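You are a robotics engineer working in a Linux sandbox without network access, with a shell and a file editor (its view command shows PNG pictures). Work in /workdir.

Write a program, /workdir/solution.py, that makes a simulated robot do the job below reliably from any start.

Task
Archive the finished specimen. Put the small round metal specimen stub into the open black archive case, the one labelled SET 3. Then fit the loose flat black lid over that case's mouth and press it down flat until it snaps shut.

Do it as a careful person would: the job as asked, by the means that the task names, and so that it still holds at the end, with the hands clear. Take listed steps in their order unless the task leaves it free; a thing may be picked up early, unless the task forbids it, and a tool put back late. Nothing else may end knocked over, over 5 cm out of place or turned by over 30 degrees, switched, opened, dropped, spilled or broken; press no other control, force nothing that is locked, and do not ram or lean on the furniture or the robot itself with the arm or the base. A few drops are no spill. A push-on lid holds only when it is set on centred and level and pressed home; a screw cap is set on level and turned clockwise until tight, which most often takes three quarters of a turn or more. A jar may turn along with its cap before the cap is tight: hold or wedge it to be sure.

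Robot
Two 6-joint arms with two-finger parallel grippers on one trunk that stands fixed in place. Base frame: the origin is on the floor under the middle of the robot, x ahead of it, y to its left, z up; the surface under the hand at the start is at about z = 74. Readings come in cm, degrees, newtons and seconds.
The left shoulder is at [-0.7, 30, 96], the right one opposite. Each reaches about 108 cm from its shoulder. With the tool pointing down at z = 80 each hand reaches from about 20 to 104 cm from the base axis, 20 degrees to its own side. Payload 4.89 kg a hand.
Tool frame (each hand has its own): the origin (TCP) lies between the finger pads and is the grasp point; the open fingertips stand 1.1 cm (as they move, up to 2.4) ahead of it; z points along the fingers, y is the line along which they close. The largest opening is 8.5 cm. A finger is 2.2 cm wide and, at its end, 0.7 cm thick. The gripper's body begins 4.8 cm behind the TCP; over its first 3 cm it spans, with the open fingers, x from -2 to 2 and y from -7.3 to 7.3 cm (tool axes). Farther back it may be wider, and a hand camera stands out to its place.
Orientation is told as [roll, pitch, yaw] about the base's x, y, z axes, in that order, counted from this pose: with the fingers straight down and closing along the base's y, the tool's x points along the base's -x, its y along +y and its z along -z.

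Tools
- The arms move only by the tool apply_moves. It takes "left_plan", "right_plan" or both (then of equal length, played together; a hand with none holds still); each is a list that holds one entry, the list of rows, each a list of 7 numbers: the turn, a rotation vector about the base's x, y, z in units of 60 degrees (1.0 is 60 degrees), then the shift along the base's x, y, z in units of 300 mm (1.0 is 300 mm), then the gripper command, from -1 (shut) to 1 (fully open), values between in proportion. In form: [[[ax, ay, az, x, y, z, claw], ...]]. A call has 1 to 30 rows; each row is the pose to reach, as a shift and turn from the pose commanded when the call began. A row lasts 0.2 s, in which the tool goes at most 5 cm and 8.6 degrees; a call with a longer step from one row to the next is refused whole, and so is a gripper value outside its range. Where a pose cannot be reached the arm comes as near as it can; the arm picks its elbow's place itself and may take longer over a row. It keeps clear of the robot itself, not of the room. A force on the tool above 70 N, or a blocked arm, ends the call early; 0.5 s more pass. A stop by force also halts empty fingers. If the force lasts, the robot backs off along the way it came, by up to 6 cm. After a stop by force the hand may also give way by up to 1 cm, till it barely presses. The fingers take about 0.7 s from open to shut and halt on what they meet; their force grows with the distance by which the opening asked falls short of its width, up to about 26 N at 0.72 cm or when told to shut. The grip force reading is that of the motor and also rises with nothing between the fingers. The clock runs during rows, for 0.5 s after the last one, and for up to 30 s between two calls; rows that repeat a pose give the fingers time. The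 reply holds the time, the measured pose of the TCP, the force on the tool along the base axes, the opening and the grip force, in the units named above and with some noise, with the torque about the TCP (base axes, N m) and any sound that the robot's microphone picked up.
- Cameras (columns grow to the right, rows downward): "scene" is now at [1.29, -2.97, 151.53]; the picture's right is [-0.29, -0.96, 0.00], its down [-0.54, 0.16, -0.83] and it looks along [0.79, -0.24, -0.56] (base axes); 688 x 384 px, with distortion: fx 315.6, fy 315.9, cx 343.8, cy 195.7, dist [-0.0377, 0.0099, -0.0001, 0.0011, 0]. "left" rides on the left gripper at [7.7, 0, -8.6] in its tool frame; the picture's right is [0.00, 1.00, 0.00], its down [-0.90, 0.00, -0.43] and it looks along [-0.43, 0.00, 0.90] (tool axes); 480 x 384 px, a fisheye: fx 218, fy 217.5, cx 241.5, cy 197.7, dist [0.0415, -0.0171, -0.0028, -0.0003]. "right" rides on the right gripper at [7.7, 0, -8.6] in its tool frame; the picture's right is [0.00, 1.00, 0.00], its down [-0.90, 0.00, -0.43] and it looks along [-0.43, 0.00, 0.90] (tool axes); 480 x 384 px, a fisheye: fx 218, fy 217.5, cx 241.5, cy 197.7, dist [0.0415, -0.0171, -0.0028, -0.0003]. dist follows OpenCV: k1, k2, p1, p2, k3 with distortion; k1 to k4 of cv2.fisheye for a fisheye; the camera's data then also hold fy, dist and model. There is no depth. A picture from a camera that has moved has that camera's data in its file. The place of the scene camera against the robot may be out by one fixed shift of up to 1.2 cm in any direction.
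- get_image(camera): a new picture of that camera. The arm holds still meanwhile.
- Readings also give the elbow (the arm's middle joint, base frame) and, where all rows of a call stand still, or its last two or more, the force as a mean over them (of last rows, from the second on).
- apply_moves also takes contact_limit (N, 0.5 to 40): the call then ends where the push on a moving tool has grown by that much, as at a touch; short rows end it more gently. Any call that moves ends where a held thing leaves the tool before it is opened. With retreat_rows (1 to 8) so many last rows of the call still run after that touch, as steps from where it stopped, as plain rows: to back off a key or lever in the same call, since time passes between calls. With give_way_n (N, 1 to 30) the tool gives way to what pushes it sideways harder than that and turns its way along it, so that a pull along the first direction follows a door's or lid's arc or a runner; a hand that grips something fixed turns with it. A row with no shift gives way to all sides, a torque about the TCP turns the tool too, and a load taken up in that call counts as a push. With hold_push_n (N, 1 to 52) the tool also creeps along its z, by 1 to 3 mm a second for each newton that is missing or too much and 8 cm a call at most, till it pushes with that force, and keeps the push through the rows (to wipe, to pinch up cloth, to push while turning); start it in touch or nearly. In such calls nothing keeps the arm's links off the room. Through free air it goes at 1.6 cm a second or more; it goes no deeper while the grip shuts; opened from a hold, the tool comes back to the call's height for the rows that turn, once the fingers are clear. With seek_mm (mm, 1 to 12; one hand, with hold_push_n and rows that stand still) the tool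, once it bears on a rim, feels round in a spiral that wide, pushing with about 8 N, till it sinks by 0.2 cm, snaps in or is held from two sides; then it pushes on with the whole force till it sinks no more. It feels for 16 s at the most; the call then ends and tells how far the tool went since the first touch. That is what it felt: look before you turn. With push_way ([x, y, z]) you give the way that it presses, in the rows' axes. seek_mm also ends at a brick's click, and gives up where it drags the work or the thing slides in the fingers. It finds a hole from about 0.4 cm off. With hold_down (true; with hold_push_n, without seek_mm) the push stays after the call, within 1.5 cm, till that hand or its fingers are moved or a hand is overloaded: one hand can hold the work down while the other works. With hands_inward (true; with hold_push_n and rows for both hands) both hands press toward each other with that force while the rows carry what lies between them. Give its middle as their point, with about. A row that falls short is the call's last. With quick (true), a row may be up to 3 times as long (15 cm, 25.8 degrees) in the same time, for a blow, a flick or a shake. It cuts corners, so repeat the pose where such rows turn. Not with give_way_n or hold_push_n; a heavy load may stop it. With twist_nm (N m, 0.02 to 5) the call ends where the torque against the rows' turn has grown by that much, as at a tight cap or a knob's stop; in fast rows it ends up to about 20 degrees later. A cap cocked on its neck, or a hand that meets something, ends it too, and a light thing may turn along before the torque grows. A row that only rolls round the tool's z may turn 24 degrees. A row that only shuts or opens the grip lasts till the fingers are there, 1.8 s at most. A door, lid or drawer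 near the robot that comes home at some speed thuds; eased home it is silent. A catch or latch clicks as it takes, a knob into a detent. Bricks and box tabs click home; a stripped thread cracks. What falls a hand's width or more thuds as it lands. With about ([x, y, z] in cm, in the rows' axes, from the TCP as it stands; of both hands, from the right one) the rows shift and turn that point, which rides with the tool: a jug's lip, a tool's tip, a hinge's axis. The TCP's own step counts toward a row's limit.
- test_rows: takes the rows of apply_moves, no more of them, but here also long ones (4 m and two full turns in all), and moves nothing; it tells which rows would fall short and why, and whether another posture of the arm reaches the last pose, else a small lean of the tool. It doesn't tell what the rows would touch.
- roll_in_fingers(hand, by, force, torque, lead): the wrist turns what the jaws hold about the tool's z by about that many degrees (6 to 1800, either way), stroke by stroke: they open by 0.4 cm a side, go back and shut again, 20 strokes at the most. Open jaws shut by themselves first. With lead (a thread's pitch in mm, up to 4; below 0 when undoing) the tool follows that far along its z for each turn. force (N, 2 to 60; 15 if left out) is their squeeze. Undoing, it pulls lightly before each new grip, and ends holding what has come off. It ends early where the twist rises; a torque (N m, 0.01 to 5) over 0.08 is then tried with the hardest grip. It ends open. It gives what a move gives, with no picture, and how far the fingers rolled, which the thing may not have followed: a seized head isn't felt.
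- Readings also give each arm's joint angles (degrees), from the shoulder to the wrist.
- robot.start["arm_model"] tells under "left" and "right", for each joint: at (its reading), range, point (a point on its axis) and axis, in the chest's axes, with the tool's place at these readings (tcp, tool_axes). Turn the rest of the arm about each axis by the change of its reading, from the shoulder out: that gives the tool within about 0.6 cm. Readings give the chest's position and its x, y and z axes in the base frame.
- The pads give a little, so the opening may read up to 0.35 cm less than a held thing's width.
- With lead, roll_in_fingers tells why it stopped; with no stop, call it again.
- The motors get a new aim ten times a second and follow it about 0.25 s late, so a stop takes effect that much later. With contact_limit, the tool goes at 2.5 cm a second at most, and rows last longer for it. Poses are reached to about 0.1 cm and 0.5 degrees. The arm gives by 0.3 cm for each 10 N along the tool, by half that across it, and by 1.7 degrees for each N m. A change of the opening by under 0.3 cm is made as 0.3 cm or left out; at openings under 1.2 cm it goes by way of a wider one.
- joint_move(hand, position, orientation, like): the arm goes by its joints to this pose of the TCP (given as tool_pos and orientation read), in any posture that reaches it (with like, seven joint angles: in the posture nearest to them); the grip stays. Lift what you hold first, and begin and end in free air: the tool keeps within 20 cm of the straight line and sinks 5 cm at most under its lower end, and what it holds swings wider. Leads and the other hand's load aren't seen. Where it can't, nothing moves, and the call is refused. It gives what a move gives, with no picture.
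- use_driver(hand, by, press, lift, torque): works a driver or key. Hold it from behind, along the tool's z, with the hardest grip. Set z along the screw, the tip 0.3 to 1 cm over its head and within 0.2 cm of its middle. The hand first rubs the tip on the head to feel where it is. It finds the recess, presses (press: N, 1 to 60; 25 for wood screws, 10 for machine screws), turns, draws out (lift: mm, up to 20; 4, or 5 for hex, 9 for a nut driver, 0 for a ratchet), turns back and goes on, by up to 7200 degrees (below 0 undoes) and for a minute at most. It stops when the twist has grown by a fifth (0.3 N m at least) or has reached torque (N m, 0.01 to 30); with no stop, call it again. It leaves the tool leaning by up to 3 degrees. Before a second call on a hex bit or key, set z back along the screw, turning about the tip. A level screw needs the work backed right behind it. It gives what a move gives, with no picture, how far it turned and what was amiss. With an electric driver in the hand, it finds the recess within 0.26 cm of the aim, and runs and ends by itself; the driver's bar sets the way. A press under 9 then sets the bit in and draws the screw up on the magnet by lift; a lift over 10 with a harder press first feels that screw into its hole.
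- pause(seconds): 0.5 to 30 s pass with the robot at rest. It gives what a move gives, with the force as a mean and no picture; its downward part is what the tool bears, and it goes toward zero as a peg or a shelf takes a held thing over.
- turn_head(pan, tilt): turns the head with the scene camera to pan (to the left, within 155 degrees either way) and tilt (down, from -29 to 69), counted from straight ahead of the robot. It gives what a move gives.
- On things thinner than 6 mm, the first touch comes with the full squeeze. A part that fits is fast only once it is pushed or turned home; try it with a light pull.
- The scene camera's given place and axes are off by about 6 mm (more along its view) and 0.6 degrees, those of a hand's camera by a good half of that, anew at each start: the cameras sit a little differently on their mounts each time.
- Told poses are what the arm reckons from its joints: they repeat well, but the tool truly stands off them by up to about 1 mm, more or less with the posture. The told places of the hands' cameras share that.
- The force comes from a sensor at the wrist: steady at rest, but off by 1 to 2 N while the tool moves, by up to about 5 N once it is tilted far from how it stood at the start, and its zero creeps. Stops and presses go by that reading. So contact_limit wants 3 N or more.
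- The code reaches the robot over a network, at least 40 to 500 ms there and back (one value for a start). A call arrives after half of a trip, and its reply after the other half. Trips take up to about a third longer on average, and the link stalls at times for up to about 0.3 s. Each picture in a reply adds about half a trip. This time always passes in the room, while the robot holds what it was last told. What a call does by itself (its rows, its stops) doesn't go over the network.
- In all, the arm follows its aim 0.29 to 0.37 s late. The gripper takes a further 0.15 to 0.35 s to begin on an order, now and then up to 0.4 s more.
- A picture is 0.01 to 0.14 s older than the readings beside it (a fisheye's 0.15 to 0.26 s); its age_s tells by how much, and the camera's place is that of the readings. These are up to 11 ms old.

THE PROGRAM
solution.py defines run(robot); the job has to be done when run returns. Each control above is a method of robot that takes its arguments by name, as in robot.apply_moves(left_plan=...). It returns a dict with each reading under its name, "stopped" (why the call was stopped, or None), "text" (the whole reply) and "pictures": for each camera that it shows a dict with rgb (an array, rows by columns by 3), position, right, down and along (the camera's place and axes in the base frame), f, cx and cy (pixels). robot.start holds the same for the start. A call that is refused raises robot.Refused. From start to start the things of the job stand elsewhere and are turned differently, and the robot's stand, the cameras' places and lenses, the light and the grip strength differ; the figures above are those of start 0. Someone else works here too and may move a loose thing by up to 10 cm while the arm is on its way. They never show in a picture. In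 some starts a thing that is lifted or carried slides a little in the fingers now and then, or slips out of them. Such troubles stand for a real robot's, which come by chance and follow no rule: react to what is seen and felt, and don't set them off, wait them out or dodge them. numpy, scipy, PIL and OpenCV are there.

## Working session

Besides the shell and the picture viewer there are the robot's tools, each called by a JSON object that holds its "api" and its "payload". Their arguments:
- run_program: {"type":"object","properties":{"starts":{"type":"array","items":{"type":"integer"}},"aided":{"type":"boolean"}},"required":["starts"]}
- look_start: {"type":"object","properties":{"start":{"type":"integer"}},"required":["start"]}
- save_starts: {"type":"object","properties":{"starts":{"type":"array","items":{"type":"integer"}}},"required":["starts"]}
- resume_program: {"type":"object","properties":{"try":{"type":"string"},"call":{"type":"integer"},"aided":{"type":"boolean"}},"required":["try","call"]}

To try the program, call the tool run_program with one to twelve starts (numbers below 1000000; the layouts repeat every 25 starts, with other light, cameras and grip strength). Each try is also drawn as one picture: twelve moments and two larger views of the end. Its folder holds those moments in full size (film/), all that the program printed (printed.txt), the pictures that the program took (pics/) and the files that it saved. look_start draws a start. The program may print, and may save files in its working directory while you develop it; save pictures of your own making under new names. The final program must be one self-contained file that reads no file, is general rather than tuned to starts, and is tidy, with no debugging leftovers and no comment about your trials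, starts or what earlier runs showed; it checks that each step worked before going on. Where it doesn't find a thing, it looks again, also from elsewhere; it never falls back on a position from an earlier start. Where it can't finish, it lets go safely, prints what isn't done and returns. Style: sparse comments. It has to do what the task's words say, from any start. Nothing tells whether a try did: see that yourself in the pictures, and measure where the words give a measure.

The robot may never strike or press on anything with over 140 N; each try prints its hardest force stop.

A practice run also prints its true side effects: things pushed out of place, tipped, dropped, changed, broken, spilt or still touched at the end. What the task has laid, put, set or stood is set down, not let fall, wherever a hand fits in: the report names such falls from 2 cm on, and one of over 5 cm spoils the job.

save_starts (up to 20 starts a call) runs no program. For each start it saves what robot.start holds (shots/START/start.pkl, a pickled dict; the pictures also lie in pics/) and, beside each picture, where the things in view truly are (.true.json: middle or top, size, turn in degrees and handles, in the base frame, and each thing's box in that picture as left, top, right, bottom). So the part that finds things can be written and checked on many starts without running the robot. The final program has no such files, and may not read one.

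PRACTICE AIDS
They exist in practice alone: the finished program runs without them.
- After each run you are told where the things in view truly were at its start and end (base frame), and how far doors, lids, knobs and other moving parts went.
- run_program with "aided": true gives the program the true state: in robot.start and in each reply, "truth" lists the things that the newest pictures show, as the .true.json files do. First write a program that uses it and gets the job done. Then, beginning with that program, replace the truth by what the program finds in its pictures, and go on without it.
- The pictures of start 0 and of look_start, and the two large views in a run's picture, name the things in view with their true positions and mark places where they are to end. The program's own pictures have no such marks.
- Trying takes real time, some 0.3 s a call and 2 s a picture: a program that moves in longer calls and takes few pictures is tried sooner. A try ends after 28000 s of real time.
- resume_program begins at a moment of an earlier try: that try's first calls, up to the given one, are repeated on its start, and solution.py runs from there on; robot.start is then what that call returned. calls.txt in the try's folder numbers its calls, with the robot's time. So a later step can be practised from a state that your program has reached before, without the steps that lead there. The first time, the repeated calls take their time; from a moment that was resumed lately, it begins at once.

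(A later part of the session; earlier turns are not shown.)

```bash
cd /workdir/dev && cat p1_vision.py
```

```text
"""Put the specimen stub into the open archive case, then fit its lid and snap it shut.

Lengths are in cm and angles in degrees, in the base frame. A "spot" is (x, y, yaw) and
a "pose" is (x, y, z, roll, pitch, yaw), as the robot reads it out.
"""
import cv2
import numpy as np
from scipy.ndimage import gaussian_filter1d, map_coordinates
from scipy.optimize import least_squares
from scipy.spatial.transform import Rotation

TABLE = 74.0
LENGTH, WIDTH, HEIGHT, WALL = 17.0, 7.2, 18.4, 0.3
RIM = TABLE + HEIGHT
LID_THICK, STAND_HEIGHT = 0.6, 3.5
STUB_RADIUS, STUB_HEIGHT = 1.25, 1.8
BENCH_DEPTH, BENCH_SPAN = 45.0, 110.0

OPEN = 8.5
UP = np.array([0.0, 0.0, 1.0])
FINGERS_DOWN = np.diag([-1.0, 1.0, -1.0])


def turn(vector):
    return Rotation.from_rotvec(vector, degrees=True).as_matrix()


def wrap(angle, period=360.0):
    return (angle + period / 2) % period - period / 2


def place(spots, points):
    """Points given in the frame of a spot or pose (or of many), in the base frame."""
    spots, points = np.asarray(spots, float), np.asarray(points, float)
    if spots.shape[-1] == 6:
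        return spots[..., None, :3] + points @ np.swapaxes(attitude(spots), -1, -2)
    spots = spots[..., None, :]
    c, s = np.cos(np.radians(spots[..., 2])), np.sin(np.radians(spots[..., 2]))
    x = spots[..., 0] + c * points[:, 0] - s * points[:, 1]
    y = spots[..., 1] + s * points[:, 0] + c * points[:, 1]
    return np.stack([x, y, np.broadcast_to(points[:, 2], x.shape)], -1)


def at(spot, x, y, z):
    return place(spot, [[x, y, z]])[0]


def local(spot, points):
    return (np.asarray(points) - [spot[0], spot[1], 0.0]) @ turn(UP * spot[2])


def lattice(*axes):
    return np.stack(np.meshgrid(*axes, indexing="ij"), -1).reshape(-1, len(axes))


def around(middle, reach, step):
    return middle + np.arange(-reach, reach + step / 2, step)


def tip_reach(width):
    """How far the fingertips stand ahead of the TCP at this opening."""
    return float(np.interp(width, [2.4, 3.5, 5.0, 6.5, 7.2, OPEN], [2.42, 2.35, 2.16, 1.81, 1.62, 1.14]))


def pose_at(point, yaw=0.0, pitch=0.0, roll=0.0):
    return np.array([*point, roll, pitch, yaw], float)


def spot_of(pose):
    return pose[[0, 1, 5]]


def attitude(pose):
    return Rotation.from_euler("xyz", np.asarray(pose)[..., 3:], degrees=True).as_matrix()


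def compose(pose, inner):
    """A pose that is given in the frame of another, in the base frame."""
    angles = Rotation.from_matrix(attitude(pose) @ attitude(inner)).as_euler("xyz", degrees=True)
    return np.concatenate([pose[:3] + inner[..., :3] @ attitude(pose).T, angles], -1)


def inverse(pose):
    angles = Rotation.from_matrix(attitude(pose).T).as_euler("xyz", degrees=True)
    return np.concatenate([-pose[:3] @ attitude(pose), angles])


def tool_axes(pose):
    return attitude(pose) @ FINGERS_DOWN


def shifted(pose, shift):
    return np.concatenate([pose[:3] + shift, pose[3:]])


def backed(pose, distance):
    return shifted(pose, -distance * tool_axes(pose)[:, 2])


class View:
    """A picture with its camera. Places outside it or behind the hand read as NaN."""

    def __init__(self, picture, tool=None, width=OPEN):
        self.lens, self.tool, self.width = picture, tool, width
        self.grey = picture["rgb"].astype(np.float32).mean(2)
        self.bright = np.percentile(self.grey, 75)
        self.held_lid = None
        self.correct(np.zeros(6))

    def correct(self, error):
        """Apply a mounting error: a shift and a turn, both in the camera's own axes."""
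        axes = np.column_stack([self.lens[key] for key in ("right", "down", "along")])
        self.eye = self.lens["position"] + axes @ error[:3]
        self.axes = axes @ turn(error[3:])

    def pixels(self, points):
        x, y, z = np.moveaxis((points - self.eye) @ self.axes, -1, 0)
        lens, k = self.lens, self.lens["dist"]
        r = np.hypot(x, y) + 1e-9
        angle = np.arctan2(r, z)
        if lens["model"] == "fisheye":
            scale = angle * np.polyval([k[3], k[2], k[1], k[0], 1], angle ** 2) / r
        else:
            r2 = np.tan(np.minimum(angle, 1.1)) ** 2
            scale = np.polyval([k[4], k[1], k[0], 1], r2) * np.sqrt(r2) / r
        return lens["f"] * x * scale + lens["cx"], lens["fy"] * y * scale + lens["cy"], angle

    def hidden(self, points):
        if self.tool is None:
            return False
        axes = tool_axes(self.tool)
        eye = (self.eye - self.tool[:3]) @ axes
        dx, dy, dz = np.moveaxis((points - self.eye) @ axes, -1, 0)
        half, tip = self.width / 2, tip_reach(self.width)
        hidden = -dx > 1.35 * dz
        for x in (-1.4, 0.0, 1.4):
            t = (x - eye[0]) / np.minimum(dx, -1e-6)
            y, z = np.abs(eye[1] + t * dy), eye[2] + t * dz
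            hidden |= (z < tip + 0.6) & (y > half - 0.5) & (y < half + 1.7)
            hidden |= (z < tip - 2.2) & (y > half - 0.5 + 0.9 * np.minimum(z - tip + 3.0, 0)) & (y < 9.0)
        if self.held_lid is not None:
            eye, rays = (self.eye - self.held_lid[:3]) @ attitude(self.held_lid), (points - self.eye) @ attitude(self.held_lid)
            x, y, _ = np.moveaxis(eye - rays * eye[2] / np.minimum(rays[..., 2:], -1e-6), -1, 0)
            hidden |= (np.abs(x) < LENGTH / 2 + 1.5) & (np.abs(y) < WIDTH / 2 + 0.5)
        return hidden

    def sample(self, points, image=None):
        u, v, angle = self.pixels(points)
        values = map_coordinates(self.grey if image is None else image, [v, u], order=1, cval=np.nan)
        return np.where((angle > 1.04) | self.hidden(points), np.nan, values)

    def shade(self):
        """Logarithmic brightness, so that differences do not depend on the exposure."""
        return np.log(cv2.GaussianBlur(self.grey, (0, 0), 0.7) + 0.06 * self.bright)


def contrast(views, pairs, spots, scale=0.4):
    """For each spot, how well the first point of every pair looks lighter than the second."""
    pairs, total = np.asarray(pairs, float), np.zeros(len(spots))
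    for view in views:
        shade = view.shade()
        for i in range(0, len(spots), 2000):
            light, dark = (view.sample(place(spots[i:i + 2000], pairs[:, k]), shade) for k in (0, 1))
            total[i:i + 2000] += np.nan_to_num(np.tanh((light - dark) / scale)).mean(1)
    return total / len(views)


def best_spot(views, pairs, spots, scale=0.4):
    scores = contrast(views, pairs, spots, scale)
    return spots[scores.argmax()], scores.max()


def peak_spot(views, pairs, spots, scale):
    """The middle of the best-scoring spots, which is finer than their spacing."""
    scores = contrast(views, pairs, spots, scale)
    weights = np.maximum(scores - 0.9 * scores.max(), 1e-9)
    return weights @ spots / weights.sum(), scores.max()


def outline(inset, z, spacing=2.0):
    """Points round a case-sized rectangle, moved inward by inset, and the outward normals there."""
    a, b = LENGTH / 2, WIDTH / 2
    long, short = (np.linspace(1 - h, h - 1, int(round(2 * h / spacing))) for h in (a, b))
    rows = [(x, s * (b - inset), z, 0, s, 0) for s in (-1, 1) for x in long]
    rows += [(s * (a - inset), y, z, s, 0, 0) for s in (-1, 1) for y in short]
    return np.hsplit(np.array(rows, float), 2)


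def bench_pairs(gap):
    """Light and dark points either side of the bench's edges and of the two shut cases."""
    top = RIM + LID_THICK
    pairs = [((gap, y, TABLE), (0, y, TABLE - gap)) for y in np.arange(3, 75, 6)]
    pairs += [((BENCH_DEPTH - gap, y, TABLE), (BENCH_DEPTH + gap, y, TABLE)) for y in np.arange(45, 90, 5)]
    pairs += [((x, gap, TABLE), (x, -gap, TABLE)) for x in np.arange(2, 44, 4)]
    pairs += [((x, 29.6 + gap, top), (x, 29.6 - gap, top)) for x in np.arange(24, 40, 3)]
    pairs += [((22.5, 14.2 - gap, z), (22.5, 14.2 + gap, z)) for z in (76, 79, 82)]
    pairs += [((22.5, 29.6 + gap, z), (22.5, 29.6 - gap, z)) for z in (76, 79, 82, 85, 92)]
    for y in (16.0, 17.8, 19.6, 24.2, 26.0, 27.8):
        pairs += [((39.5 + gap, y, top), (39.5 - gap, y, top)), ((22.5, y, 89.3), (22.5, y, 86.2)),
                  ((22.5, y, 89.3), (22.5, y, 92.0))]
    return pairs


def find_bench(views, near=None):
    """The spot of the bench's front right corner and how clearly it is seen."""
    if near is None:
        near, _ = best_spot(views, bench_pairs(1.3), lattice(around(50, 24, 1.5), around(-30, 30, 1.5), around(0, 9, 3)))
    fine = lattice(around(near[0], 2.4, 0.3), around(near[1], 2.4, 0.3), around(near[2], 2.5, 0.5))
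    return peak_spot(views, bench_pairs(0.6), fine, 0.6)


def border_pairs(z, inside, outside):
    inner, normal = outline(inside, z)
    return np.stack([inner + normal * (inside + outside), inner], 1)


def bench_spots(bench, xs, ys, yaws):
    grid = lattice(xs, ys, yaws)
    return np.column_stack([place(bench, grid)[:, :2], grid[:, 2] + bench[2]])


def off_shut_cases(bench, spots):
    x, y, _ = local(bench, spots).T
    return spots[(x < 19) | (y < 11.5) | (y > 43)]


def sharpen(views, pairs, spot):
    return best_spot(views, pairs, lattice(around(spot[0], 1.5, 0.25), around(spot[1], 1.5, 0.25), around(spot[2], 9, 1.5)))[0]


def find_case(views, bench):
    """The spot of a case-sized mouth that is nearly black, and darker than what lies round it."""
    spots = off_shut_cases(bench, bench_spots(bench, np.arange(0, BENCH_DEPTH), np.arange(-2, 32), np.arange(-90, 90, 7.5)))
    inside = place(spots, lattice([-6, -2, 2, 6], [-1.5, 1.5], [RIM]))
    scores = contrast(views, border_pairs(RIM, WALL + 0.7, 0.7), spots, 0.6)
    for view in views:
        darker = np.log(0.26 * view.bright) - view.sample(inside, view.shade())
        scores += 0.5 * np.nan_to_num(np.tanh(darker / 0.4)).mean(1) / len(views)
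    return spots[scores.argmax()]


def trace(view, face, open_top):
    """Rays, in the camera's axes, to the edge of a lid's top face or the inner edge of a case's rim."""
    points, normals = outline(WALL * open_top, 0, 1.3)
    if not open_top:
        # Where the camera sees the lid's side, the outline is that side's lower edge.
        points[:, 2] -= LID_THICK * ((((view.eye - face[:3]) @ attitude(face) - points) * normals).sum(1) > 0)
    offsets, along = around(0, 0.64, 0.04), np.linspace(-0.55, 0.55, 9)
    strips = (points[:, None, None] + normals[:, None, None] * offsets[:, None, None]
              + np.cross(UP, normals)[:, None, None] * along[:, None])
    profiles = view.sample(face[:3] + strips @ attitude(face).T).mean(2)
    seen = np.isfinite(profiles).all(1)
    points, normals, profiles = points[seen], normals[seen], profiles[seen]
    if open_top and seen.any():
        # Capping at the rim's own brightness hides the stronger outer edge.
        profiles = np.minimum(profiles, np.median(profiles[:, np.searchsorted(offsets, WALL / 2)]))
    slope = gaussian_filter1d(profiles, 1.3, axis=1, order=1, mode="nearest")
    peaks = slope.max(1, keepdims=True)
    weights = np.maximum(slope - 0.6 * peaks, 1e-9) * (np.abs(offsets - offsets[slope.argmax(1), None]) < 0.17)
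    found = points + normals * (weights @ offsets / weights.sum(1))[:, None]
    rays = (face[:3] + found @ attitude(face).T - view.eye) @ view.axes
    clear = peaks[:, 0] > (0.006 if open_top else 0.025) * view.bright
    return rays[clear], points[clear], normals[clear], seen.sum() if open_top else clear.sum()


def edge_errors(view, face, rays, points, normals):
    eye, rays = (view.eye - face[:3]) @ attitude(face), rays @ view.axes.T @ attitude(face)
    return ((eye - rays * (eye[2] - points[:, 2:]) / rays[:, 2:] - points) * normals).sum(1)


def fit_face(views, face, leeway, open_top, calibrate=False):
    """Fit a rim or lid top to its edges. Gives its pose, or None, and the camera's error if asked for."""
    guess, leeway = face, np.maximum(leeway, 1e-4)
    scale = np.concatenate([leeway, [0.3] * 3 + [0.35] * 3 if calibrate else []])
    unknown = np.zeros(len(scale))

    def errors(unknown):
        values = unknown * scale
        for view in views if calibrate else []:
            view.correct(values[6:])
        return [edge_errors(view, compose(guess, values[:6]), *edges[:3]) for view, edges in zip(views, traces)]

    for _ in range(4):
        traces = [trace(view, face, open_top) for view in views]
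        unknown = least_squares(lambda u: np.concatenate(errors(u) + [0.02 * u]), unknown, loss="cauchy", f_scale=0.06).x
        face = compose(guess, unknown[:6] * leeway)
    good = np.abs(np.concatenate(errors(unknown))) < 0.13
    sides = np.abs(np.concatenate([edges[2] for edges in traces])[good]).sum(0)
    sound = good.sum() >= 0.6 * sum(edges[3] for edges in traces) and sides[0] >= 3 and sides[1] >= (8 if open_top else 5)
    return (face if sound else None), (unknown * scale)[6:]


def measure_case(view, bench):
    spot = sharpen([view], border_pairs(RIM, WALL + 0.2, -WALL / 2), find_case([view], bench))
    return fit_face([view], pose_at((*spot[:2], RIM), spot[2]), (1, 1, 0, 0, 0, 5), True)[0]


def find_lid(views, spots, heights):
    """The pose of the best lid-sized dark top among these spots and heights, and its score."""
    found = [(*best_spot(views, border_pairs(z, 0.8, 0.8), spots, 0.6), z) for z in heights]
    spot, score, z = max(found, key=lambda item: item[1])
    return pose_at((*spot[:2], z), spot[2]), score


def measure_held_lid(view, guess):
    """The pose of the gripped lid's top face in the hand's frame, or None."""
    slides = lattice(around(0, 8, 0.25), [0], around(0, 0.3, 0.3), [0], around(0, 18, 2), [0])
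    faces = compose(compose(view.tool, guess), slides)
    scores = contrast([view], border_pairs(0, 0.25, 0.25), faces) - 0.002 * np.abs(slides).sum(1)
    face, _ = fit_face([view], faces[scores.argmax()], (1, 0.1, 0.3, 0.3, 3, 0.5), False)
    return None if face is None else compose(inverse(view.tool), face)


def ring_pairs(z):
    """The stub's top bears a black ring, darker than everything just outside it."""
    ways = [(np.cos(a), np.sin(a)) for a in np.radians(np.arange(0, 360, 22.5))]
    return [((1.45 * x, 1.45 * y, z), (0.92 * x, 0.92 * y, z)) for x, y in ways]


def stub_near(view, point, reach):
    """The middle of the upright stub within reach of a point, and its score."""
    pairs = ring_pairs(point[2] + STUB_HEIGHT / 2)
    spot, score = best_spot([view], pairs, lattice(around(point[0], reach, 0.2), around(point[1], reach, 0.2), [0]))
    spot, _ = peak_spot([view], pairs, lattice(around(spot[0], 0.4, 0.05), around(spot[1], 0.4, 0.05), [0]), 1.5)
    return np.array([*spot[:2], point[2]]), score
```

```bash
cd /workdir/dev && cat p2_model.py
```

```text
# Fixtures, measured from the bench's front right corner: (low corner, high corner, margin).
FIXTURES = {
    "binder": ((12.5, 33.0, TABLE), (37.5, 40.0, TABLE + 29), 0),
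    "shut cases": ((22.5, 14.2, TABLE), (39.5, 29.6, RIM + LID_THICK), 0),
    "duct": ((44.0, -50, 87), (60, 200, 98.5), 0),
    "wall": ((48.5, -200, 0), (60, 200, 250), 0),
    "coater": ((-14, -50, 60), (36, -12.5, 92), 0),
    "chamber": ((18.8, -27.5, 92), (18.8, -27.5, 114), 11.3),
    "chamber handle": ((4.5, -32, 113), (23, -23, 120), 0),
    "post": ((21, -18, 92), (25.5, -14, 110.3), 0),
    "cable foot": ((27.8, -14, 93), (29, -9, 102), 0.5),
    "cable": ((27.2, -14, 102), (29, -6.1, 112), 0.5),
    "cable arch": ((28.3, -25, 112), (29, -9, 117), 0.5),
}

SIDE = {"left": 1.0, "right": -1.0}
SHOULDER = np.array([6.0, 42.0, 96.0])
UPPER_ARM, FOREARM, WRIST_ACROSS, WRIST_AHEAD, WRIST_BACK = 42.5, 39.2, 12.7, 10.0, 24.2


def hand_spheres(width):
    """The gripper, its camera and the last link as rows of (x, y, z, radius) in the tool frame."""
    half, tip = width / 2, tip_reach(width)
    finger = [(x, half + 0.35, tip - z, 0.4) for x in (-0.7, 0.7) for z in (0.4, 1.5, 2.6)]
    finger += [(0, half + 1.0, tip - 4.2, 1.4), (0, 4.5 + 0.21 * half, -5.3, 1.9), (0, 4.5 + 0.21 * half, -7.0, 1.9)]
    rows = finger + [(x, -y, z, r) for x, y, z, r in finger]
    rows += [(8.3, 0, -9.8, 2.4), (5.5, 0, -11.5, 1.6)] + [(0, 0, z, 4.0) for z in (-11.5, -15, -19, -23, -26)]
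    return np.array(rows)


def arm_spheres(hand, poses, carried):
    """Centres and radii of spheres that cover the arm at each pose, and the reach it has to spare."""
    axes, tcp = tool_axes(poses), poses[:, :3]
    shoulder = SHOULDER * [1, SIDE[hand], 1]
    last = tcp - WRIST_BACK * axes[:, :, 2]
    dx, dy = (last - shoulder)[:, :2].T
    heading = np.arctan2(dy, dx) + SIDE[hand] * np.arcsin(np.minimum(13.3 / np.hypot(dx, dy), 1))
    ahead = np.column_stack([np.cos(heading), np.sin(heading), 0 * heading])
    left = np.cross(UP, ahead)
    link = np.cross(axes[:, :, 2], left)
    middle = last - WRIST_AHEAD * link / np.linalg.norm(link, axis=1, keepdims=True)
    first = middle + WRIST_ACROSS * SIDE[hand] * left
    out, rise = ((first - shoulder) * ahead).sum(1), first[:, 2] - shoulder[2]
    span = np.hypot(out, rise)
    lift = np.arctan2(rise, out) + np.arccos(np.minimum((UPPER_ARM ** 2 + span ** 2 - FOREARM ** 2) / (2 * UPPER_ARM * span), 1))
    elbow = shoulder + UPPER_ARM * (np.cos(lift)[:, None] * ahead + np.sin(lift)[:, None] * UP)
    covers = ((last, middle, (0.4, 0.8)), (middle, first, (-0.15, 0.15, 0.5, 0.85, 1.16)), (first, elbow, np.arange(0.1, 0.8, 0.1)))
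    links = [a + t * (b - a) for a, b, steps in covers for t in steps]
    bulge = [middle + t * (first - middle) + 4.4 * (np.cos(a) * ahead + np.sin(a) * UP)
             for t in (0.75, 1.0, 1.2) for a in np.radians([-90, -60, -30, 0, 30])]
    centres = np.concatenate([tcp[:, None] + carried[:, :3] @ axes.transpose(0, 2, 1), np.stack(links + bulge, 1)], 1)
    return centres, np.concatenate([carried[:, 3], [4.1] * len(links), [3.2] * len(bulge)]), UPPER_ARM + FOREARM - span


def box_distance(points, box):
    spot, low, high, margin = box
    points = local(spot, points)
    return np.linalg.norm(np.maximum(np.maximum(np.subtract(low, points), points - high), 0), axis=-1) - margin


def clearance(hand, poses, carried, boxes):
    """The least gap between the arm and the boxes at each pose; negative where it is out of reach."""
    centres, radii, spare = arm_spheres(hand, np.atleast_2d(poses), carried)
    gaps = np.min([(box_distance(centres, box) - radii).min(1) for box in boxes], 0)
    return np.where(spare > 0.8, gaps, -5.0)


def slab(spot, low, high):
    return spot, (-LENGTH / 2, -WIDTH / 2, low), (LENGTH / 2, WIDTH / 2, high), 0


def walls(spot):
    a, b = LENGTH / 2, WIDTH / 2
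    corners = [((-a, y, TABLE), (a, y + WALL, RIM)) for y in (-b, b - WALL)]
    corners += [((x, -b, TABLE), (x + WALL, b, RIM)) for x in (-a, a - WALL)]
    return [(spot, low, high, 0) for low, high in corners]


def between(start, end, count):
    return start + np.linspace(0, 1, count + 1)[1:, None] * (end - start)


def stride(start, end):
    return np.linalg.norm(end[:3] - start[:3]) + 0.15 * np.abs(end[3:] - start[3:]).sum()


def route(hand, start, goal, carried, boxes, bench):
    """Corner poses of a short way to the goal that keeps clear of the boxes, or None."""
    level = max(start[2], goal[2])
    ways = [[goal]]
    for z in [level] + [z for z in (82, 90, 99, 104, 110, 116, 122) if z > level]:
        up, down = shifted(start, UP * (z - start[2])), shifted(goal, UP * (z - goal[2]))
        ways += [[up, down, goal], [up, np.concatenate([down[:3], up[3:]]), down, goal]]
    for point in place(bench, lattice(np.arange(3, 40, 6), np.arange(4, 72, 6), [level])):
        ways += [[np.concatenate([point, angles]), goal] for angles in (start[3:], goal[3:])]
    lengths = [sum(map(stride, [start] + way, way)) + 2 * len(way) for way in ways]
    ends = clearance(hand, np.array([start, goal]), carried, boxes)
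    best, lowest = None, np.inf
    for i in np.argsort(lengths):
        if lengths[i] >= lowest:
            break
        legs = [between(a, b, int(stride(a, b)) + 1) for a, b in zip([start] + ways[i], ways[i])]
        gaps = clearance(hand, np.concatenate(legs), carried, boxes)
        cost = lengths[i] + (np.maximum(3.0 - gaps, 0) ** 2).sum()
        if gaps.min() > min(1.0, ends.min() - 0.2) and cost < lowest:
            best, lowest = ways[i], cost
    return best
```

```bash
cd /workdir/dev && cat p3_job.py
```

```text
STUB_OPENING = 5.2
STUB_LEVEL = TABLE + STUB_HEIGHT / 2
LID_LEVELS = (TABLE + STAND_HEIGHT + LID_THICK, TABLE + LID_THICK)
LID_BITE = 0.48
GRIP_WIDTHS = {"stub": (1.5, 3.3), "lid": (6.75, 7.5)}
PARKING = {"left": (12, 72, 114), "right": (12, 6, 116)}
OTHER = {"left": "right", "right": "left"}
VIEWPOINTS = (("left", 26, 58, 113), ("left", 10, 56, 104), ("left", 22, 84, 110),
              ("right", 5, 40, 104), ("right", 12, 22, 110), ("right", 14, 4, 112))


class Mishap(Exception):
    """A step failed; the caller may look again and retry."""


class Arms:
    """Moves the hands round the known obstacles and takes their pictures."""

    def __init__(self, robot):
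        self.robot, self.state = robot, robot.start
        self.opening = {hand: OPEN for hand in SIDE}
        self.load = {hand: None for hand in SIDE}
        self.mount = {hand: np.zeros(6) for hand in SIDE}
        self.bench = self.case = self.lid = self.held_lid = self.perch = None

    def pose(self, hand):
        return np.array([*self.state[hand + "_tool_pos"], *self.state[hand + "_orientation"]])

    def width(self, hand):
        return self.state[hand + "_width"]

    def view(self, camera, picture):
        if camera == "scene":
            return View(picture)
        view = View(picture, self.pose(camera), self.width(camera))
        view.correct(self.mount[camera])
        return view

    def look(self, camera):
        return self.view(camera, self.robot.get_image(camera=camera)["pictures"][camera])

    def boxes(self, *without):
        boxes = {name: (self.bench, *box) for name, box in FIXTURES.items()}
        if self.case is not None:
            boxes["case"] = slab(spot_of(self.case), TABLE, RIM + LID_THICK)
        if self.lid is not None:
            boxes["lid"] = slab(spot_of(self.lid), TABLE, self.lid[2])
        return [box for name, box in boxes.items() if name not in without]

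    def shape(self, hand):
        width = self.width(hand)
        spheres = hand_spheres(width)
        if self.load[hand] == "stub":
            return np.vstack([spheres, (0, 0, tip_reach(width) - 0.4, 1.6)])
        if self.load[hand] == "lid":
            edges = place(self.held_lid, lattice(np.linspace(-8.1, 8.1, 7), [-3.2, 3.2], [-0.3])) @ FINGERS_DOWN
            return np.vstack([spheres, np.column_stack([edges, np.full(len(edges), 0.5)])])
        return spheres

    def choose(self, hand, poses, costs=0.0, shape=None, need=0.8):
        """The pose with the best balance of clearance and cost, or None if none is clear."""
        gaps = clearance(hand, np.array(poses), self.shape(hand) if shape is None else shape, self.boxes())
        return pick(poses, gaps, costs, need)

    def play(self, hand, poses, **options):
        start = self.pose(hand)
        turns = Rotation.from_matrix(attitude(poses) @ attitude(start).T).as_rotvec(degrees=True)
        claw = np.full(len(poses), 2 * self.opening[hand] / OPEN - 1)
        rows = np.column_stack([turns / 60, (poses[:, :3] - start[:3]) / 30, claw])
        reply = self.state = self.robot.apply_moves(**{hand + "_plan": [rows.tolist()]}, **options)
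        load = self.load[hand]
        if load and reply["stopped"]:
            self.state = self.robot.pause(seconds=1.0)
        if load and not GRIP_WIDTHS[load][0] < self.width(hand) < GRIP_WIDTHS[load][1]:
            self.load[hand] = None
            self.dropped(load, self.pose(hand))
            raise Mishap(f"the {load} slipped out of the {hand} hand")
        if "leant on" in reply["text"]:
            raise Mishap(f"the {hand} arm touched something")
        return reply

    def dropped(self, thing, pose):
        pass

    def move(self, hand, goal):
        step = 3.0 if self.load[hand] else 4.4
        for _ in range(2):
            start = self.pose(hand)
            count = int(1.6 * max(np.linalg.norm(goal[:3] - start[:3]) / step, np.abs(goal[3:] - start[3:]).sum() / 7.5)) + 2
            ease = (1 - np.cos(np.linspace(0, np.pi, count + 1)[1:, None])) / 2
            for poses in np.array_split(start + ease * (goal - start), (count + 29) // 30):
                if self.play(hand, poses)["stopped"]:
                    raise Mishap(f"the {hand} arm was stopped on its way")
            if stride(self.pose(hand), goal) < 0.6:
                return
        raise Mishap(f"the {hand} arm did not get where it was sent")

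    def travel(self, hand, goal):
        if goal is None:
            raise Mishap(f"no clear pose for the {hand} hand")
        self.perch = None
        way = route(hand, self.pose(hand), goal, self.shape(hand), self.boxes(), self.bench)
        if way is None:
            raise Mishap(f"no clear way for the {hand} hand")
        for corner in way:
            if stride(self.pose(hand), corner) > 0.4:
                self.move(hand, corner)
        self.perch = hand, goal

    def back_off(self):
        """Return to where the last planned way ended, which is in free air."""
        perch, self.perch = self.perch, None
        if perch is not None and stride(self.pose(perch[0]), perch[1]) > 0.6:
            self.move(*perch)

    def settle(self, hand, goal, tolerance):
        for _ in range(4):
            self.move(hand, goal)
            if np.linalg.norm(self.pose(hand)[:2] - goal[:2]) < tolerance:
                break

    def feel(self, hand, goal, step=0.25):
        """Go slowly to the goal and tell whether a touch ended the move first."""
        start = self.pose(hand)
        poses = between(start, goal, min(30, int(stride(start, goal) / step) + 1))
        return bool(self.play(hand, poses, contact_limit=3.5)["stopped"])

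    def stay(self, hand, rows, **options):
        return self.play(hand, np.array([self.pose(hand)] * rows), **options)

    def fingers(self, hand, opening):
        if opening != self.opening[hand]:
            self.opening[hand], self.load[hand] = opening, None
            self.stay(hand, 2)

    def grasp(self, hand, thing):
        before = self.opening[hand]
        self.fingers(hand, 0.0)
        low, high = GRIP_WIDTHS[thing]
        if not low < self.width(hand) < high:
            self.fingers(hand, before)
            raise Mishap(f"the {hand} hand missed the {thing}")
        self.load[hand] = thing

    def hover(self, hand, point, yaw=None):
        """Bring the hand to a viewpoint, or as near to it as the arm and the room allow."""
        offsets = lattice([0, -4, -8, -14], [0, -4, 4], [0, 3, 7, 14])
        poses = [pose_at(point + offset, self.bench[2] if yaw is None else yaw) for offset in offsets]
        self.travel(hand, self.choose(hand, poses, 0.2 * np.abs(offsets).sum(1)))
        return self.look(hand)

    def park(self, hand):
        self.travel(hand, pose_at(at(self.bench, *PARKING[hand]), self.bench[2]))


def pick(options, gaps, costs, need):
    merit = np.where(gaps > need, np.minimum(gaps, 3.0) - costs, -np.inf)
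    return options[merit.argmax()] if np.isfinite(merit.max()) else None


class Job(Arms):
    stub = lost_at = None
    stored = shut = False

    def dropped(self, thing, pose):
        self.lost_at = pose[:3]

    def survey(self):
        views = [self.view(camera, picture) for camera, picture in self.robot.start["pictures"].items()]
        self.bench, score = find_bench(views)
        if score < 0.15:
            raise Mishap("the bench was not found")
        for hand in SIDE:
            if self.pose(hand)[2] < 119:
                self.move(hand, shifted(self.pose(hand), UP * (120 - self.pose(hand)[2])))
        left = self.hover("left", at(self.bench, *VIEWPOINTS[0][1:]))
        right = [self.hover("right", at(self.bench, x, y, 116)) for x, y in ((12, 22), (22, 7))]
        self.bench, score = find_bench([left] + right, self.bench)
        spot = find_case(right + views[:1], self.bench)
        self.case = pose_at((*spot[:2], RIM), spot[2])
        self.lid, lid_score = find_lid(right, self.lid_spots(), LID_LEVELS)
        log("bench", self.bench, score, "case", self.case, "lid", self.lid, lid_score)
        self.stub = self.spot_stub(left)
        self.calibrate(right[1])
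        for view in right:
            view.correct(self.mount["right"])
        self.bench, _ = find_bench(right, self.bench)
        log("bench", self.bench)

    def lid_spots(self):
        return off_shut_cases(self.bench, bench_spots(self.bench, np.arange(0, BENCH_DEPTH), np.arange(0, 40), np.arange(-90, 90, 7.5)))

    def look_into_case(self):
        """Measure the case from straight above its mouth."""
        for height in (10, 10, 14, 7):
            yaw = wrap(self.case[5], 180)
            view = self.hover("right", at((*self.case[:2], yaw), 3, 0, RIM + height), yaw)
            case = measure_case(view, self.bench)
            log("into", case)
            if case is None:
                spot = find_case([view, self.hover("right", at(self.bench, 20, 10, 116))], self.bench)
                self.case = pose_at((*spot[:2], RIM), spot[2])
                continue
            steady, self.case = np.linalg.norm(case[:2] - self.case[:2]) < 1.5, case
            if steady:
                return view
        raise Mishap("the open case was not found")

    def calibrate(self, far):
        """Find the right camera's mounting error from views of the rim with the wrist turned."""
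        views = [self.look_into_case()]
        for side in (-90, 90):
            poses = [pose_at(at((*self.case[:2], self.case[5] + side), 5, 0, RIM + z), wrap(self.case[5] + side)) for z in (9, 13, 18)]
            pose = self.choose("right", poses, np.arange(3) * 0.3, need=1.5)
            if pose is not None and abs(pose[5]) < 135:
                self.travel("right", pose)
                views.append(self.look("right"))
        case, error = fit_face(views + [far], self.case, (1, 1, 0, 0, 0, 5), True, calibrate=True)
        log("calibrated", len(views), case, error)
        if case is not None:
            self.case, self.mount["right"] = case, error

    def spot_stub(self, view):
        spots = bench_spots(self.bench, np.arange(1, BENCH_DEPTH, 0.4), np.arange(1, BENCH_SPAN, 0.4), [0])
        free = np.min([box_distance(np.column_stack([spots[:, :2], np.full(len(spots), STUB_LEVEL)]), box) for box in self.boxes()], 0)
        spot, score = best_spot([view], ring_pairs(TABLE + STUB_HEIGHT), spots[free > 1.0])
        log("spot stub", spot, score)
        return np.array([*spot[:2], STUB_LEVEL]) if score > 0.45 else None

    def search_stub(self):
        for hand, *point in VIEWPOINTS:
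            self.park(OTHER[hand])
            self.fingers(hand, OPEN)
            stub = self.spot_stub(self.hover(hand, at(self.bench, *point)))
            if stub is not None:
                return stub
        raise Mishap("the stub was not found")

    def stub_grasp(self, hand, need):
        poses, costs = [], []
        for yaw, pitch in lattice(np.arange(-120, 121, 15), [0, -10, 10, -20, 20, -30]):
            bite = (STUB_HEIGHT / 2 - 0.3 - 1.1 * abs(np.sin(np.radians(pitch)))) / np.cos(np.radians(pitch))
            poses.append(backed(pose_at(self.stub, yaw, pitch), tip_reach(2 * STUB_RADIUS) - bite))
            costs.append(0.03 * abs(pitch) + 0.003 * abs(yaw))
        return self.choose(hand, poses, np.array(costs), hand_spheres(STUB_OPENING), need)

    def stub_hand(self):
        for hand, need in (("right", 1.5), ("left", 0.6), ("right", 0.3)):
            grasp = self.stub_grasp(hand, need)
            if grasp is not None:
                return hand, grasp
        raise Mishap("no hand can get at the stub")

    def pick_stub(self):
        for _ in range(4):
            hand, grasp = self.stub_hand()
            self.park(OTHER[hand])
            self.fingers(hand, STUB_OPENING)
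            self.travel(hand, backed(grasp, 6))
            seen, score = stub_near(self.look(hand), self.stub, 11)
            log("stub near", seen, score)
            if score < 0.6:
                self.stub = None
                raise Mishap("the stub is not where it was seen")
            shift, self.stub = seen - self.stub, seen
            if np.linalg.norm(shift) < 0.8:
                break
        else:
            raise Mishap("the stub does not stay in one place")
        grasp = shifted(grasp, shift)
        self.move(hand, backed(grasp, 3.6))
        if self.feel(hand, grasp, 0.4):
            raise Mishap("a finger met something beside the stub")
        self.grasp(hand, "stub")
        self.stub_offset = (self.stub - grasp[:3]) @ attitude(grasp)
        self.perch = None
        self.move(hand, shifted(grasp, 2 * UP))

    def set_stub_down(self, hand):
        """Set the stub down in front of the binder, where both hands reach it."""
        held = self.pose(hand)
        options = lattice([6.0], [42.0, 45.0, 39.0], [0, -30, -60, -90, 30])
        poses = [pose_at(at(self.bench, x, y, STUB_LEVEL), yaw, held[4]) for x, y, yaw in options]
        poses = [shifted(pose, -attitude(pose) @ self.stub_offset) for pose in poses]
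        goal = self.choose(hand, poses, 0.003 * np.abs(options[:, 2] - held[5]) + 0.1 * np.abs(options[:, 1] - 42))
        self.travel(hand, None if goal is None else shifted(goal, 2 * UP))
        if not self.feel(hand, shifted(goal, -0.8 * UP), 0.15):
            raise Mishap("the stub did not touch the bench")
        self.fingers(hand, 4.5)
        self.stub, self.perch = goal[:3] + attitude(goal) @ self.stub_offset, None
        self.move(hand, backed(self.pose(hand), 6))

    def insertion(self):
        """The deepest clear pose in the case, with the fingers closing along its length."""
        tilts = [0, -4, 4, -8, 8, -12, 12]
        options = lattice([-90, 90], tilts, tilts, [0, 1.5, 3, 4.5, 6], [0, -1, 1, -2.5, 2.5])
        poses = np.array([pose_at(at(spot_of(self.case), along, 0, RIM - 3 + rise + 0.07 * max(abs(pitch), abs(roll))),
                                  wrap(self.case[5] + side), pitch, roll) for side, pitch, roll, rise, along in options])
        poses[:, :3] += 4.4 * tool_axes(poses)[:, :, 2]
        costs = 0.06 * np.abs(options[:, 1:3]).sum(1) + 0.35 * options[:, 3] + 0.2 * np.abs(options[:, 4]) + 0.002 * np.abs(poses[:, 5])
        shape, gaps = np.vstack([hand_spheres(3.6), self.shape("right")[-1]]), []
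        for back in (0, 3, 6, 10):
            stage = poses - back * np.pad(tool_axes(poses)[:, :, 2], ((0, 0), (0, 3)))
            fits = (clearance("right", stage, shape, walls(spot_of(self.case))) > 0.55) & (np.abs(poses[:, 5]) < 135)
            gaps.append(np.where(fits, clearance("right", stage, shape, self.boxes("case")), -9))
        goal = pick(poses, 2.5 * np.min(gaps, 0), costs, 0.0)
        if goal is None:
            raise Mishap("the hand cannot get into the case")
        return goal

    def case_is_steady(self, tolerance):
        case = measure_case(self.look("right"), self.bench)
        log("case check", case)
        if case is None:
            return False
        steady = np.linalg.norm(case[:2] - self.case[:2]) < tolerance and abs(wrap(case[5] - self.case[5], 180)) < 3
        if not steady:
            self.case = case
        return steady

    def insert_stub(self):
        goal = self.insertion()
        log("insertion", goal)
        self.travel("right", backed(goal, RIM + 7.5 - goal[2]))
        if not self.case_is_steady(0.4):
            self.look_into_case()
            raise Mishap("the case is not where it was seen")
        if self.feel("right", backed(goal, RIM + 1.5 - goal[2]), 0.5):
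            raise Mishap("the hand met the rim")
        if not self.case_is_steady(0.8):
            raise Mishap("the hand is not in the case's mouth")
        self.feel("right", goal, 0.4)
        self.fingers("right", 3.6)
        self.stored = True
        self.back_off()

    def store_stub(self):
        for _ in range(3):
            if self.stored:
                return
            if not any(self.load.values()):
                if self.stub is None:
                    self.stub = self.search_stub()
                self.pick_stub()
                self.stub = None
            if self.load["left"]:
                self.set_stub_down("left")
            else:
                return self.insert_stub()
        raise Mishap("the stub could not be passed to the right hand")

    def measure_lid(self, view, lid):
        spots = lattice(around(lid[0], 11, 1), around(lid[1], 11, 1), np.arange(-90, 90, 6))
        lid, _ = find_lid([view], off_shut_cases(self.bench, spots), LID_LEVELS)
        spot = sharpen([view], border_pairs(lid[2], 0.25, 0.25), spot_of(lid))
        return fit_face([view], pose_at((*spot[:2], lid[2]), spot[2]), (1, 1, 0.5, 0, 0, 5), False)[0]

    def seat(self):
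        return pose_at((*self.case[:2], RIM + LID_THICK), wrap(self.case[5], 180))

    def lid_grip(self):
        """The hand's pose in the lid's frame, leaning back if the wrist needs room over the case."""
        options = lattice([0, -4, -7, -10, -13], [0, -1, -2])
        grips = np.array([backed(pose_at((x, 0, -LID_BITE + 1.1 * np.sin(np.radians(-pitch))), 0, pitch), tip_reach(WIDTH)) for pitch, x in options])
        gaps = clearance("right", compose(self.seat(), grips), hand_spheres(WIDTH + 0.4), self.boxes("case", "shut cases", "lid"))
        grip = pick(grips, np.minimum(gaps, 1.0), -0.04 * options[:, 0] - 0.25 * options[:, 1], -1.0)
        if grip is None:
            raise Mishap("the hand has no room over the case")
        return grip

    def search_lid(self):
        self.lid = None
        views = [self.hover("right", at(self.bench, x, y, 116)) for x, y in ((12, 22), (22, 7))]
        self.lid, score = find_lid(views, self.lid_spots(), LID_LEVELS)
        log("search lid", self.lid, score)

    def pick_lid(self):
        self.fingers("right", OPEN)
        if self.lid is None:
            self.search_lid()
        for _ in range(4):
            yaw = wrap(self.lid[5], 180)
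            lid = self.measure_lid(self.hover("right", at((*self.lid[:2], yaw), 1.5, 0, self.lid[2] + 7), yaw), self.lid)
            log("lid", lid)
            if lid is None:
                self.lid = None
                raise Mishap("the lid is not where it was seen")
            steady, self.lid = np.linalg.norm(lid[:2] - self.lid[:2]) < 1.2, lid
            if steady:
                break
        top = min(LID_LEVELS, key=lambda z: abs(z - lid[2]))
        grip = self.lid_grip()
        grasp = compose(pose_at((*lid[:2], top), wrap(lid[5], 180)), grip)
        self.settle("right", shifted(grasp, 1.0 * UP), 0.15)
        if self.feel("right", grasp):
            raise Mishap("a finger met something beside the lid")
        self.grasp("right", "lid")
        self.held_lid, self.lid, self.perch = inverse(grip), None, None
        self.move("right", shifted(grasp, 3 * UP))
        log("in hand", self.held_lid, measure_held_lid(self.look("right"), self.held_lid))

    def carry_lid(self, offsets):
        """Bring the lid, level and in line with the case, to the first clear offset from its seat."""
        poses = [compose(compose(self.seat(), pose_at(offset)), inverse(self.held_lid)) for offset in offsets]
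        self.travel("right", self.choose("right", poses, 0.15 * np.arange(len(poses)), need=0.5))
        return self.look("right")

    def fit_lid(self):
        view = self.carry_lid(lattice([4, 7, 11], [1, -3], [10, -10])[:, [1, 2, 0]])
        view.held_lid = compose(view.tool, self.held_lid)
        case = measure_case(view, self.bench)
        log("side", case)
        if case is None:
            raise Mishap("the case was not seen beside the lid")
        self.case = case
        held = measure_held_lid(self.carry_lid([(-4, 0, 2.5), (-4, 0, 5), (-7, 0, 5)]), self.held_lid)
        log("in hand", held)
        if held is None:
            raise Mishap("the lid's place in the hand was not seen")
        self.held_lid = held
        goal = compose(self.seat(), inverse(held))
        self.move("right", shifted(goal, 2 * UP))
        self.perch = "right", shifted(goal, 2.5 * UP)
        self.settle("right", shifted(goal, 0.8 * UP), 0.07)
        if not self.feel("right", shifted(goal, -0.6 * UP), 0.1):
            raise Mishap("the lid did not meet the case")
        log("seat", self.pose("right") - goal)
        for force in (22, 36, 50):
            if "snap" in str(self.stay("right", 6, hold_push_n=force, push_way=[0, 0, -1]).get("heard")):
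                self.shut = True
                break
        self.stay("right", 6, hold_push_n=1.5, push_way=[0, 0, -1])
        if not self.shut:
            raise Mishap("the lid did not snap")
        self.fingers("right", WIDTH + 0.4)
        self.move("right", shifted(self.pose("right"), 3 * UP))
        self.perch = None

    def shut_case(self):
        if not self.shut:
            if self.load["right"] is None:
                self.pick_lid()
            self.fit_lid()

    def attempt(self, step, tries):
        for _ in range(tries):
            try:
                self.back_off()
                return step()
            except (Mishap, self.robot.Refused) as trouble:
                log("MISHAP", trouble)
                print(f"{step.__name__}: {trouble}")
        raise Mishap(f"gave up on {step.__name__}")


def run(robot):
    job = Job(robot)
    try:
        job.attempt(job.survey, 1)
        job.attempt(job.store_stub, 5)
        job.attempt(job.shut_case, 5)
    except Mishap as trouble:
        print(trouble)
    job.back_off()
    job.park("right")
```

```bash
cd /workdir/dev && for f in spy.py mk.sh ed.py h.py show.py lg.sh t6.py t8.py mke.py; do echo "=== $f"; cat $f; done; ls /workdir /workdir/dev; ls /workdir/tries 2>/dev/null | tail -20
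```

```text
=== spy.py


import pickle as _pickle, time as _time, traceback as _tb
np.set_printoptions(precision=2, suppress=True, linewidth=200)
_LOG = []
def log(*a):
    _LOG.append(' '.join(str(np.round(x, 2)) if isinstance(x, (float, np.floating, np.ndarray)) else str(x) for x in a))
class _Spy:
    def __init__(s, r): s._r = r; s.start = r.start; s.Refused = r.Refused; s.rec = [('start', {}, r.start)]; s.n = 0
    def __getattr__(s, name):
        def f(**kw):
            g = getattr(s._r, name)(**kw); s.n += 1
            s.rec.append((name, kw, g))
            if name == 'get_image': _LOG.append(f'   #{s.n} image {kw["camera"]}')
            else:
                h = 'left' if 'left_plan' in kw else 'right'
                _LOG.append(f'   #{s.n} t{g["time_s"]} {name if name != "apply_moves" else ""} {h[0]} {g[h+"_tool_pos"]} {g[h+"_orientation"]} w{g[h+"_width"]} g{g[h+"_gripper_force"]} F{g[h+"_contact_force"]} {[k for k in kw if "plan" not in k] or ""} {(g["stopped"] or "")[:110]} {g.get("heard") or ""}')
            return g
        return f
_run = run
def run(robot):
    s = _Spy(robot)
    try:
        _run(s)
    except Exception:
        _LOG.append(_tb.format_exc()); raise
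    finally:
        open('log.txt', 'w').write('\n'.join(_LOG) + '\n'); _pickle.dump(s.rec, open('rec.pkl', 'wb'))
=== mk.sh
cd /workdir/dev; cat p1_vision.py p2_model.py p3_job.py spy.py > ../solution.py; python3 -m py_compile ../solution.py
=== ed.py
class F:
    def __init__(s,n): s.n=n; s.s=open(n).read()
    def rep(s,a,b):
        assert s.s.count(a)==1,(s.s.count(a),a)
        s.s=s.s.replace(a,b); s.w()
    def cut(s,a,b,new):
        i=s.s.index(a); j=s.s.index(b,i) if b else len(s.s); s.s=s.s[:i]+new+s.s[j:]; s.w()
    def w(s): open(s.n,'w').write(s.s)
V,M,J=F('p1_vision.py'),F('p2_model.py'),F('p3_job.py')
=== h.py
exec(open('/workdir/dev/p1_vision.py').read()); exec(open('/workdir/dev/p2_model.py').read()); exec(open('/workdir/dev/p3_job.py').read())
from cam import truth, save
import pickle,time,re,glob
def log(*a): print(*a)
np.set_printoptions(precision=2,suppress=True,linewidth=200)
def rec(run): return pickle.load(open(f'/workdir/runs/{run}/rec.pkl','rb'))
def mount(run):
    m=re.search(r'calibrated.*\] \[(.*)\]',open(f'/workdir/runs/{run}/log.txt').read())
    return np.array(m.group(1).split(),float) if m else np.zeros(6)
def getview(run,c,r=None,cal=True):
    r=r or rec(run); k=c
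    while r[k][0]=='get_image': k-=1
    class R: start=r[k][2]
    J=Job(R); cam=r[c][1]['camera']
    if cal: J.mount['right']=mount(run)
    return J.view(cam,r[c][2]['pictures'][cam])
def draw(view,faces,s=2,pts=None):
    im=cv2.resize((255*(view.lens['rgb']/255.)**.6).astype(np.uint8),None,fx=s,fy=s,interpolation=cv2.INTER_CUBIC)
    for f,col in zip(faces,((255,0,0),(0,255,0),(0,128,255))):
        if f is None: continue
        u,v,_=view.pixels(place(f,outline(0,0,0.7)[0]))
        for a,b in zip(u,v): cv2.circle(im,(int(a*s+s/2),int(b*s+s/2)),1,col,-1)
    return im
=== show.py
import sys,pickle,cv2,numpy as np
# show.py run:call[:cam] ...
ims=[]
for a in sys.argv[1:]:
    a=a.split(':'); r=pickle.load(open(f'/workdir/runs/{a[0]}/rec.pkl','rb'))
    for c in a[1].split(','):
        P=r[int(c)][2]['pictures']; p=P[a[2]] if len(a)>2 else list(P.values())[0]
        im=(255*(p['rgb']/255.)**.6).astype(np.uint8)[...,::-1]; im=cv2.resize(im,(600,480),interpolation=cv2.INTER_CUBIC)
        cv2.putText(im,f'{a[0]}:{c}',(2,14),0,.5,(0,255,255)); ims.append(im)
n=3 if len(ims)>4 or len(ims)==3 else 2
while len(ims)%n: ims.append(0*ims[0])
cv2.imwrite('/workdir/pics/o.png',np.vstack([np.hstack(ims[i:i+n]) for i in range(0,len(ims),n)]))
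=== lg.sh
# lg.sh run [from [to]] : compact log
awk -v a=${2:-0} -v b=${3:-9999} '/^ *#[0-9]/{n=substr($1,2)+0} n>=a&&n<=b' /workdir/runs/$1/log.txt | grep -v ' image \(left\|right\)$XXX' | sed -e 's/, / /g; s/  */ /g; s/the force on the tool changed by as much.*/TOUCH/; s/stopped in row/row/; s/(\(left\|right\) hand)://; s/\[.contact_limit.\]/CL/' | cut -c1-170
=== t6.py
exec(open('p1_vision.py').read()); exec(open('p2_model.py').read()); exec(open('p3_job.py').read())
from cam import truth
import pickle,time
def log(*a): pass
np.set_printoptions(precision=2,suppress=True,linewidth=200)
class R: start=pickle.load(open('../shots/0/start.pkl','rb'))
for s in range(25):
    T=truth(s); J=Job(R); J.bench=np.array([*T['corner'],0]); J.case=pose_at((*T['case'][:2],RIM),T['case'][2]); J.state=dict(J.state,right_width=2.4); J.load['right']='stub'
    t=time.time(); g=J.insertion(); t=time.time()-t
    print(s,g-[*J.case[:2],0,0,0,0],clearance('right',g,hand_spheres(3.6),J.boxes('case')),round(t,1),J.lid_grip())
for run,cs in (('014_start11',(42,45,47)),('014_start3',(55,58,60))):
    r=pickle.load(open(f'../runs/{run}/rec.pkl','rb'))
    for c in cs:
        J.state=r[c-1][2]; t=time.time(); print(run,c,measure_held_lid(J.view('right',r[c][2]['pictures']['right']),pose_at((0,0,-1.14))),time.time()-t)
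=== t8.py
exec(open('h.py').read())
ims=[]
for run,c,s in (('018_start0',47,0),('018_start1',49,1),('014_start3',50,3)):
    view=getview(run,c); T=truth(s); bench=np.array([*T['corner'],0]); lid=T['lid']
    spots = lattice(around(lid[0], 11, 1), around(lid[1]-.4, 11, 1), np.arange(-90, 90, 6))
    l,sc = find_lid([view], off_shut_cases(bench, spots), LID_LEVELS)
    spot = sharpen([view], border_pairs(l[2], 0.25, 0.25), spot_of(l)); g=pose_at((*spot[:2], l[2]), spot[2])
    f=fit_face([view], g, (1, 1, 0.5, 0, 0, 5), False)[0]
    print(lid,l,sc,spot,f, np.abs(trace(view,g,False)[2]).sum(0))
    ims.append(draw(view,[l,g,f])[:,200:760])
save('o.png',np.hstack(ims))
=== mke.py
import sys
s=open('p3_job.py').read(); s=s[:s.index('class Job')]
open('../solution.py','w').write(open('p1_vision.py').read()+open('p2_model.py').read()+s+open(sys.argv[1]).read())
/workdir:
__pycache__
dev
dump.py
pics
runs
shots
solution.py
start0

/workdir/dev:
a.txt
b.txt
cam.py
e1.py
e2.py
e3.py
e4.py
e5.py
e6.py
e7.py
e8.py
e9.py
ed.py
h.py
lg.sh
lib0.py
mk.sh
mke.py
p1_vision.py
p2_model.py
p3_job.py
room.py
room2.py
room3.py
room4.py
room5.py
show.py
spy.py
t1.py
t2.py
t3.py
t4.py
t5.py
t6.py
t7.py
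t8.py
```

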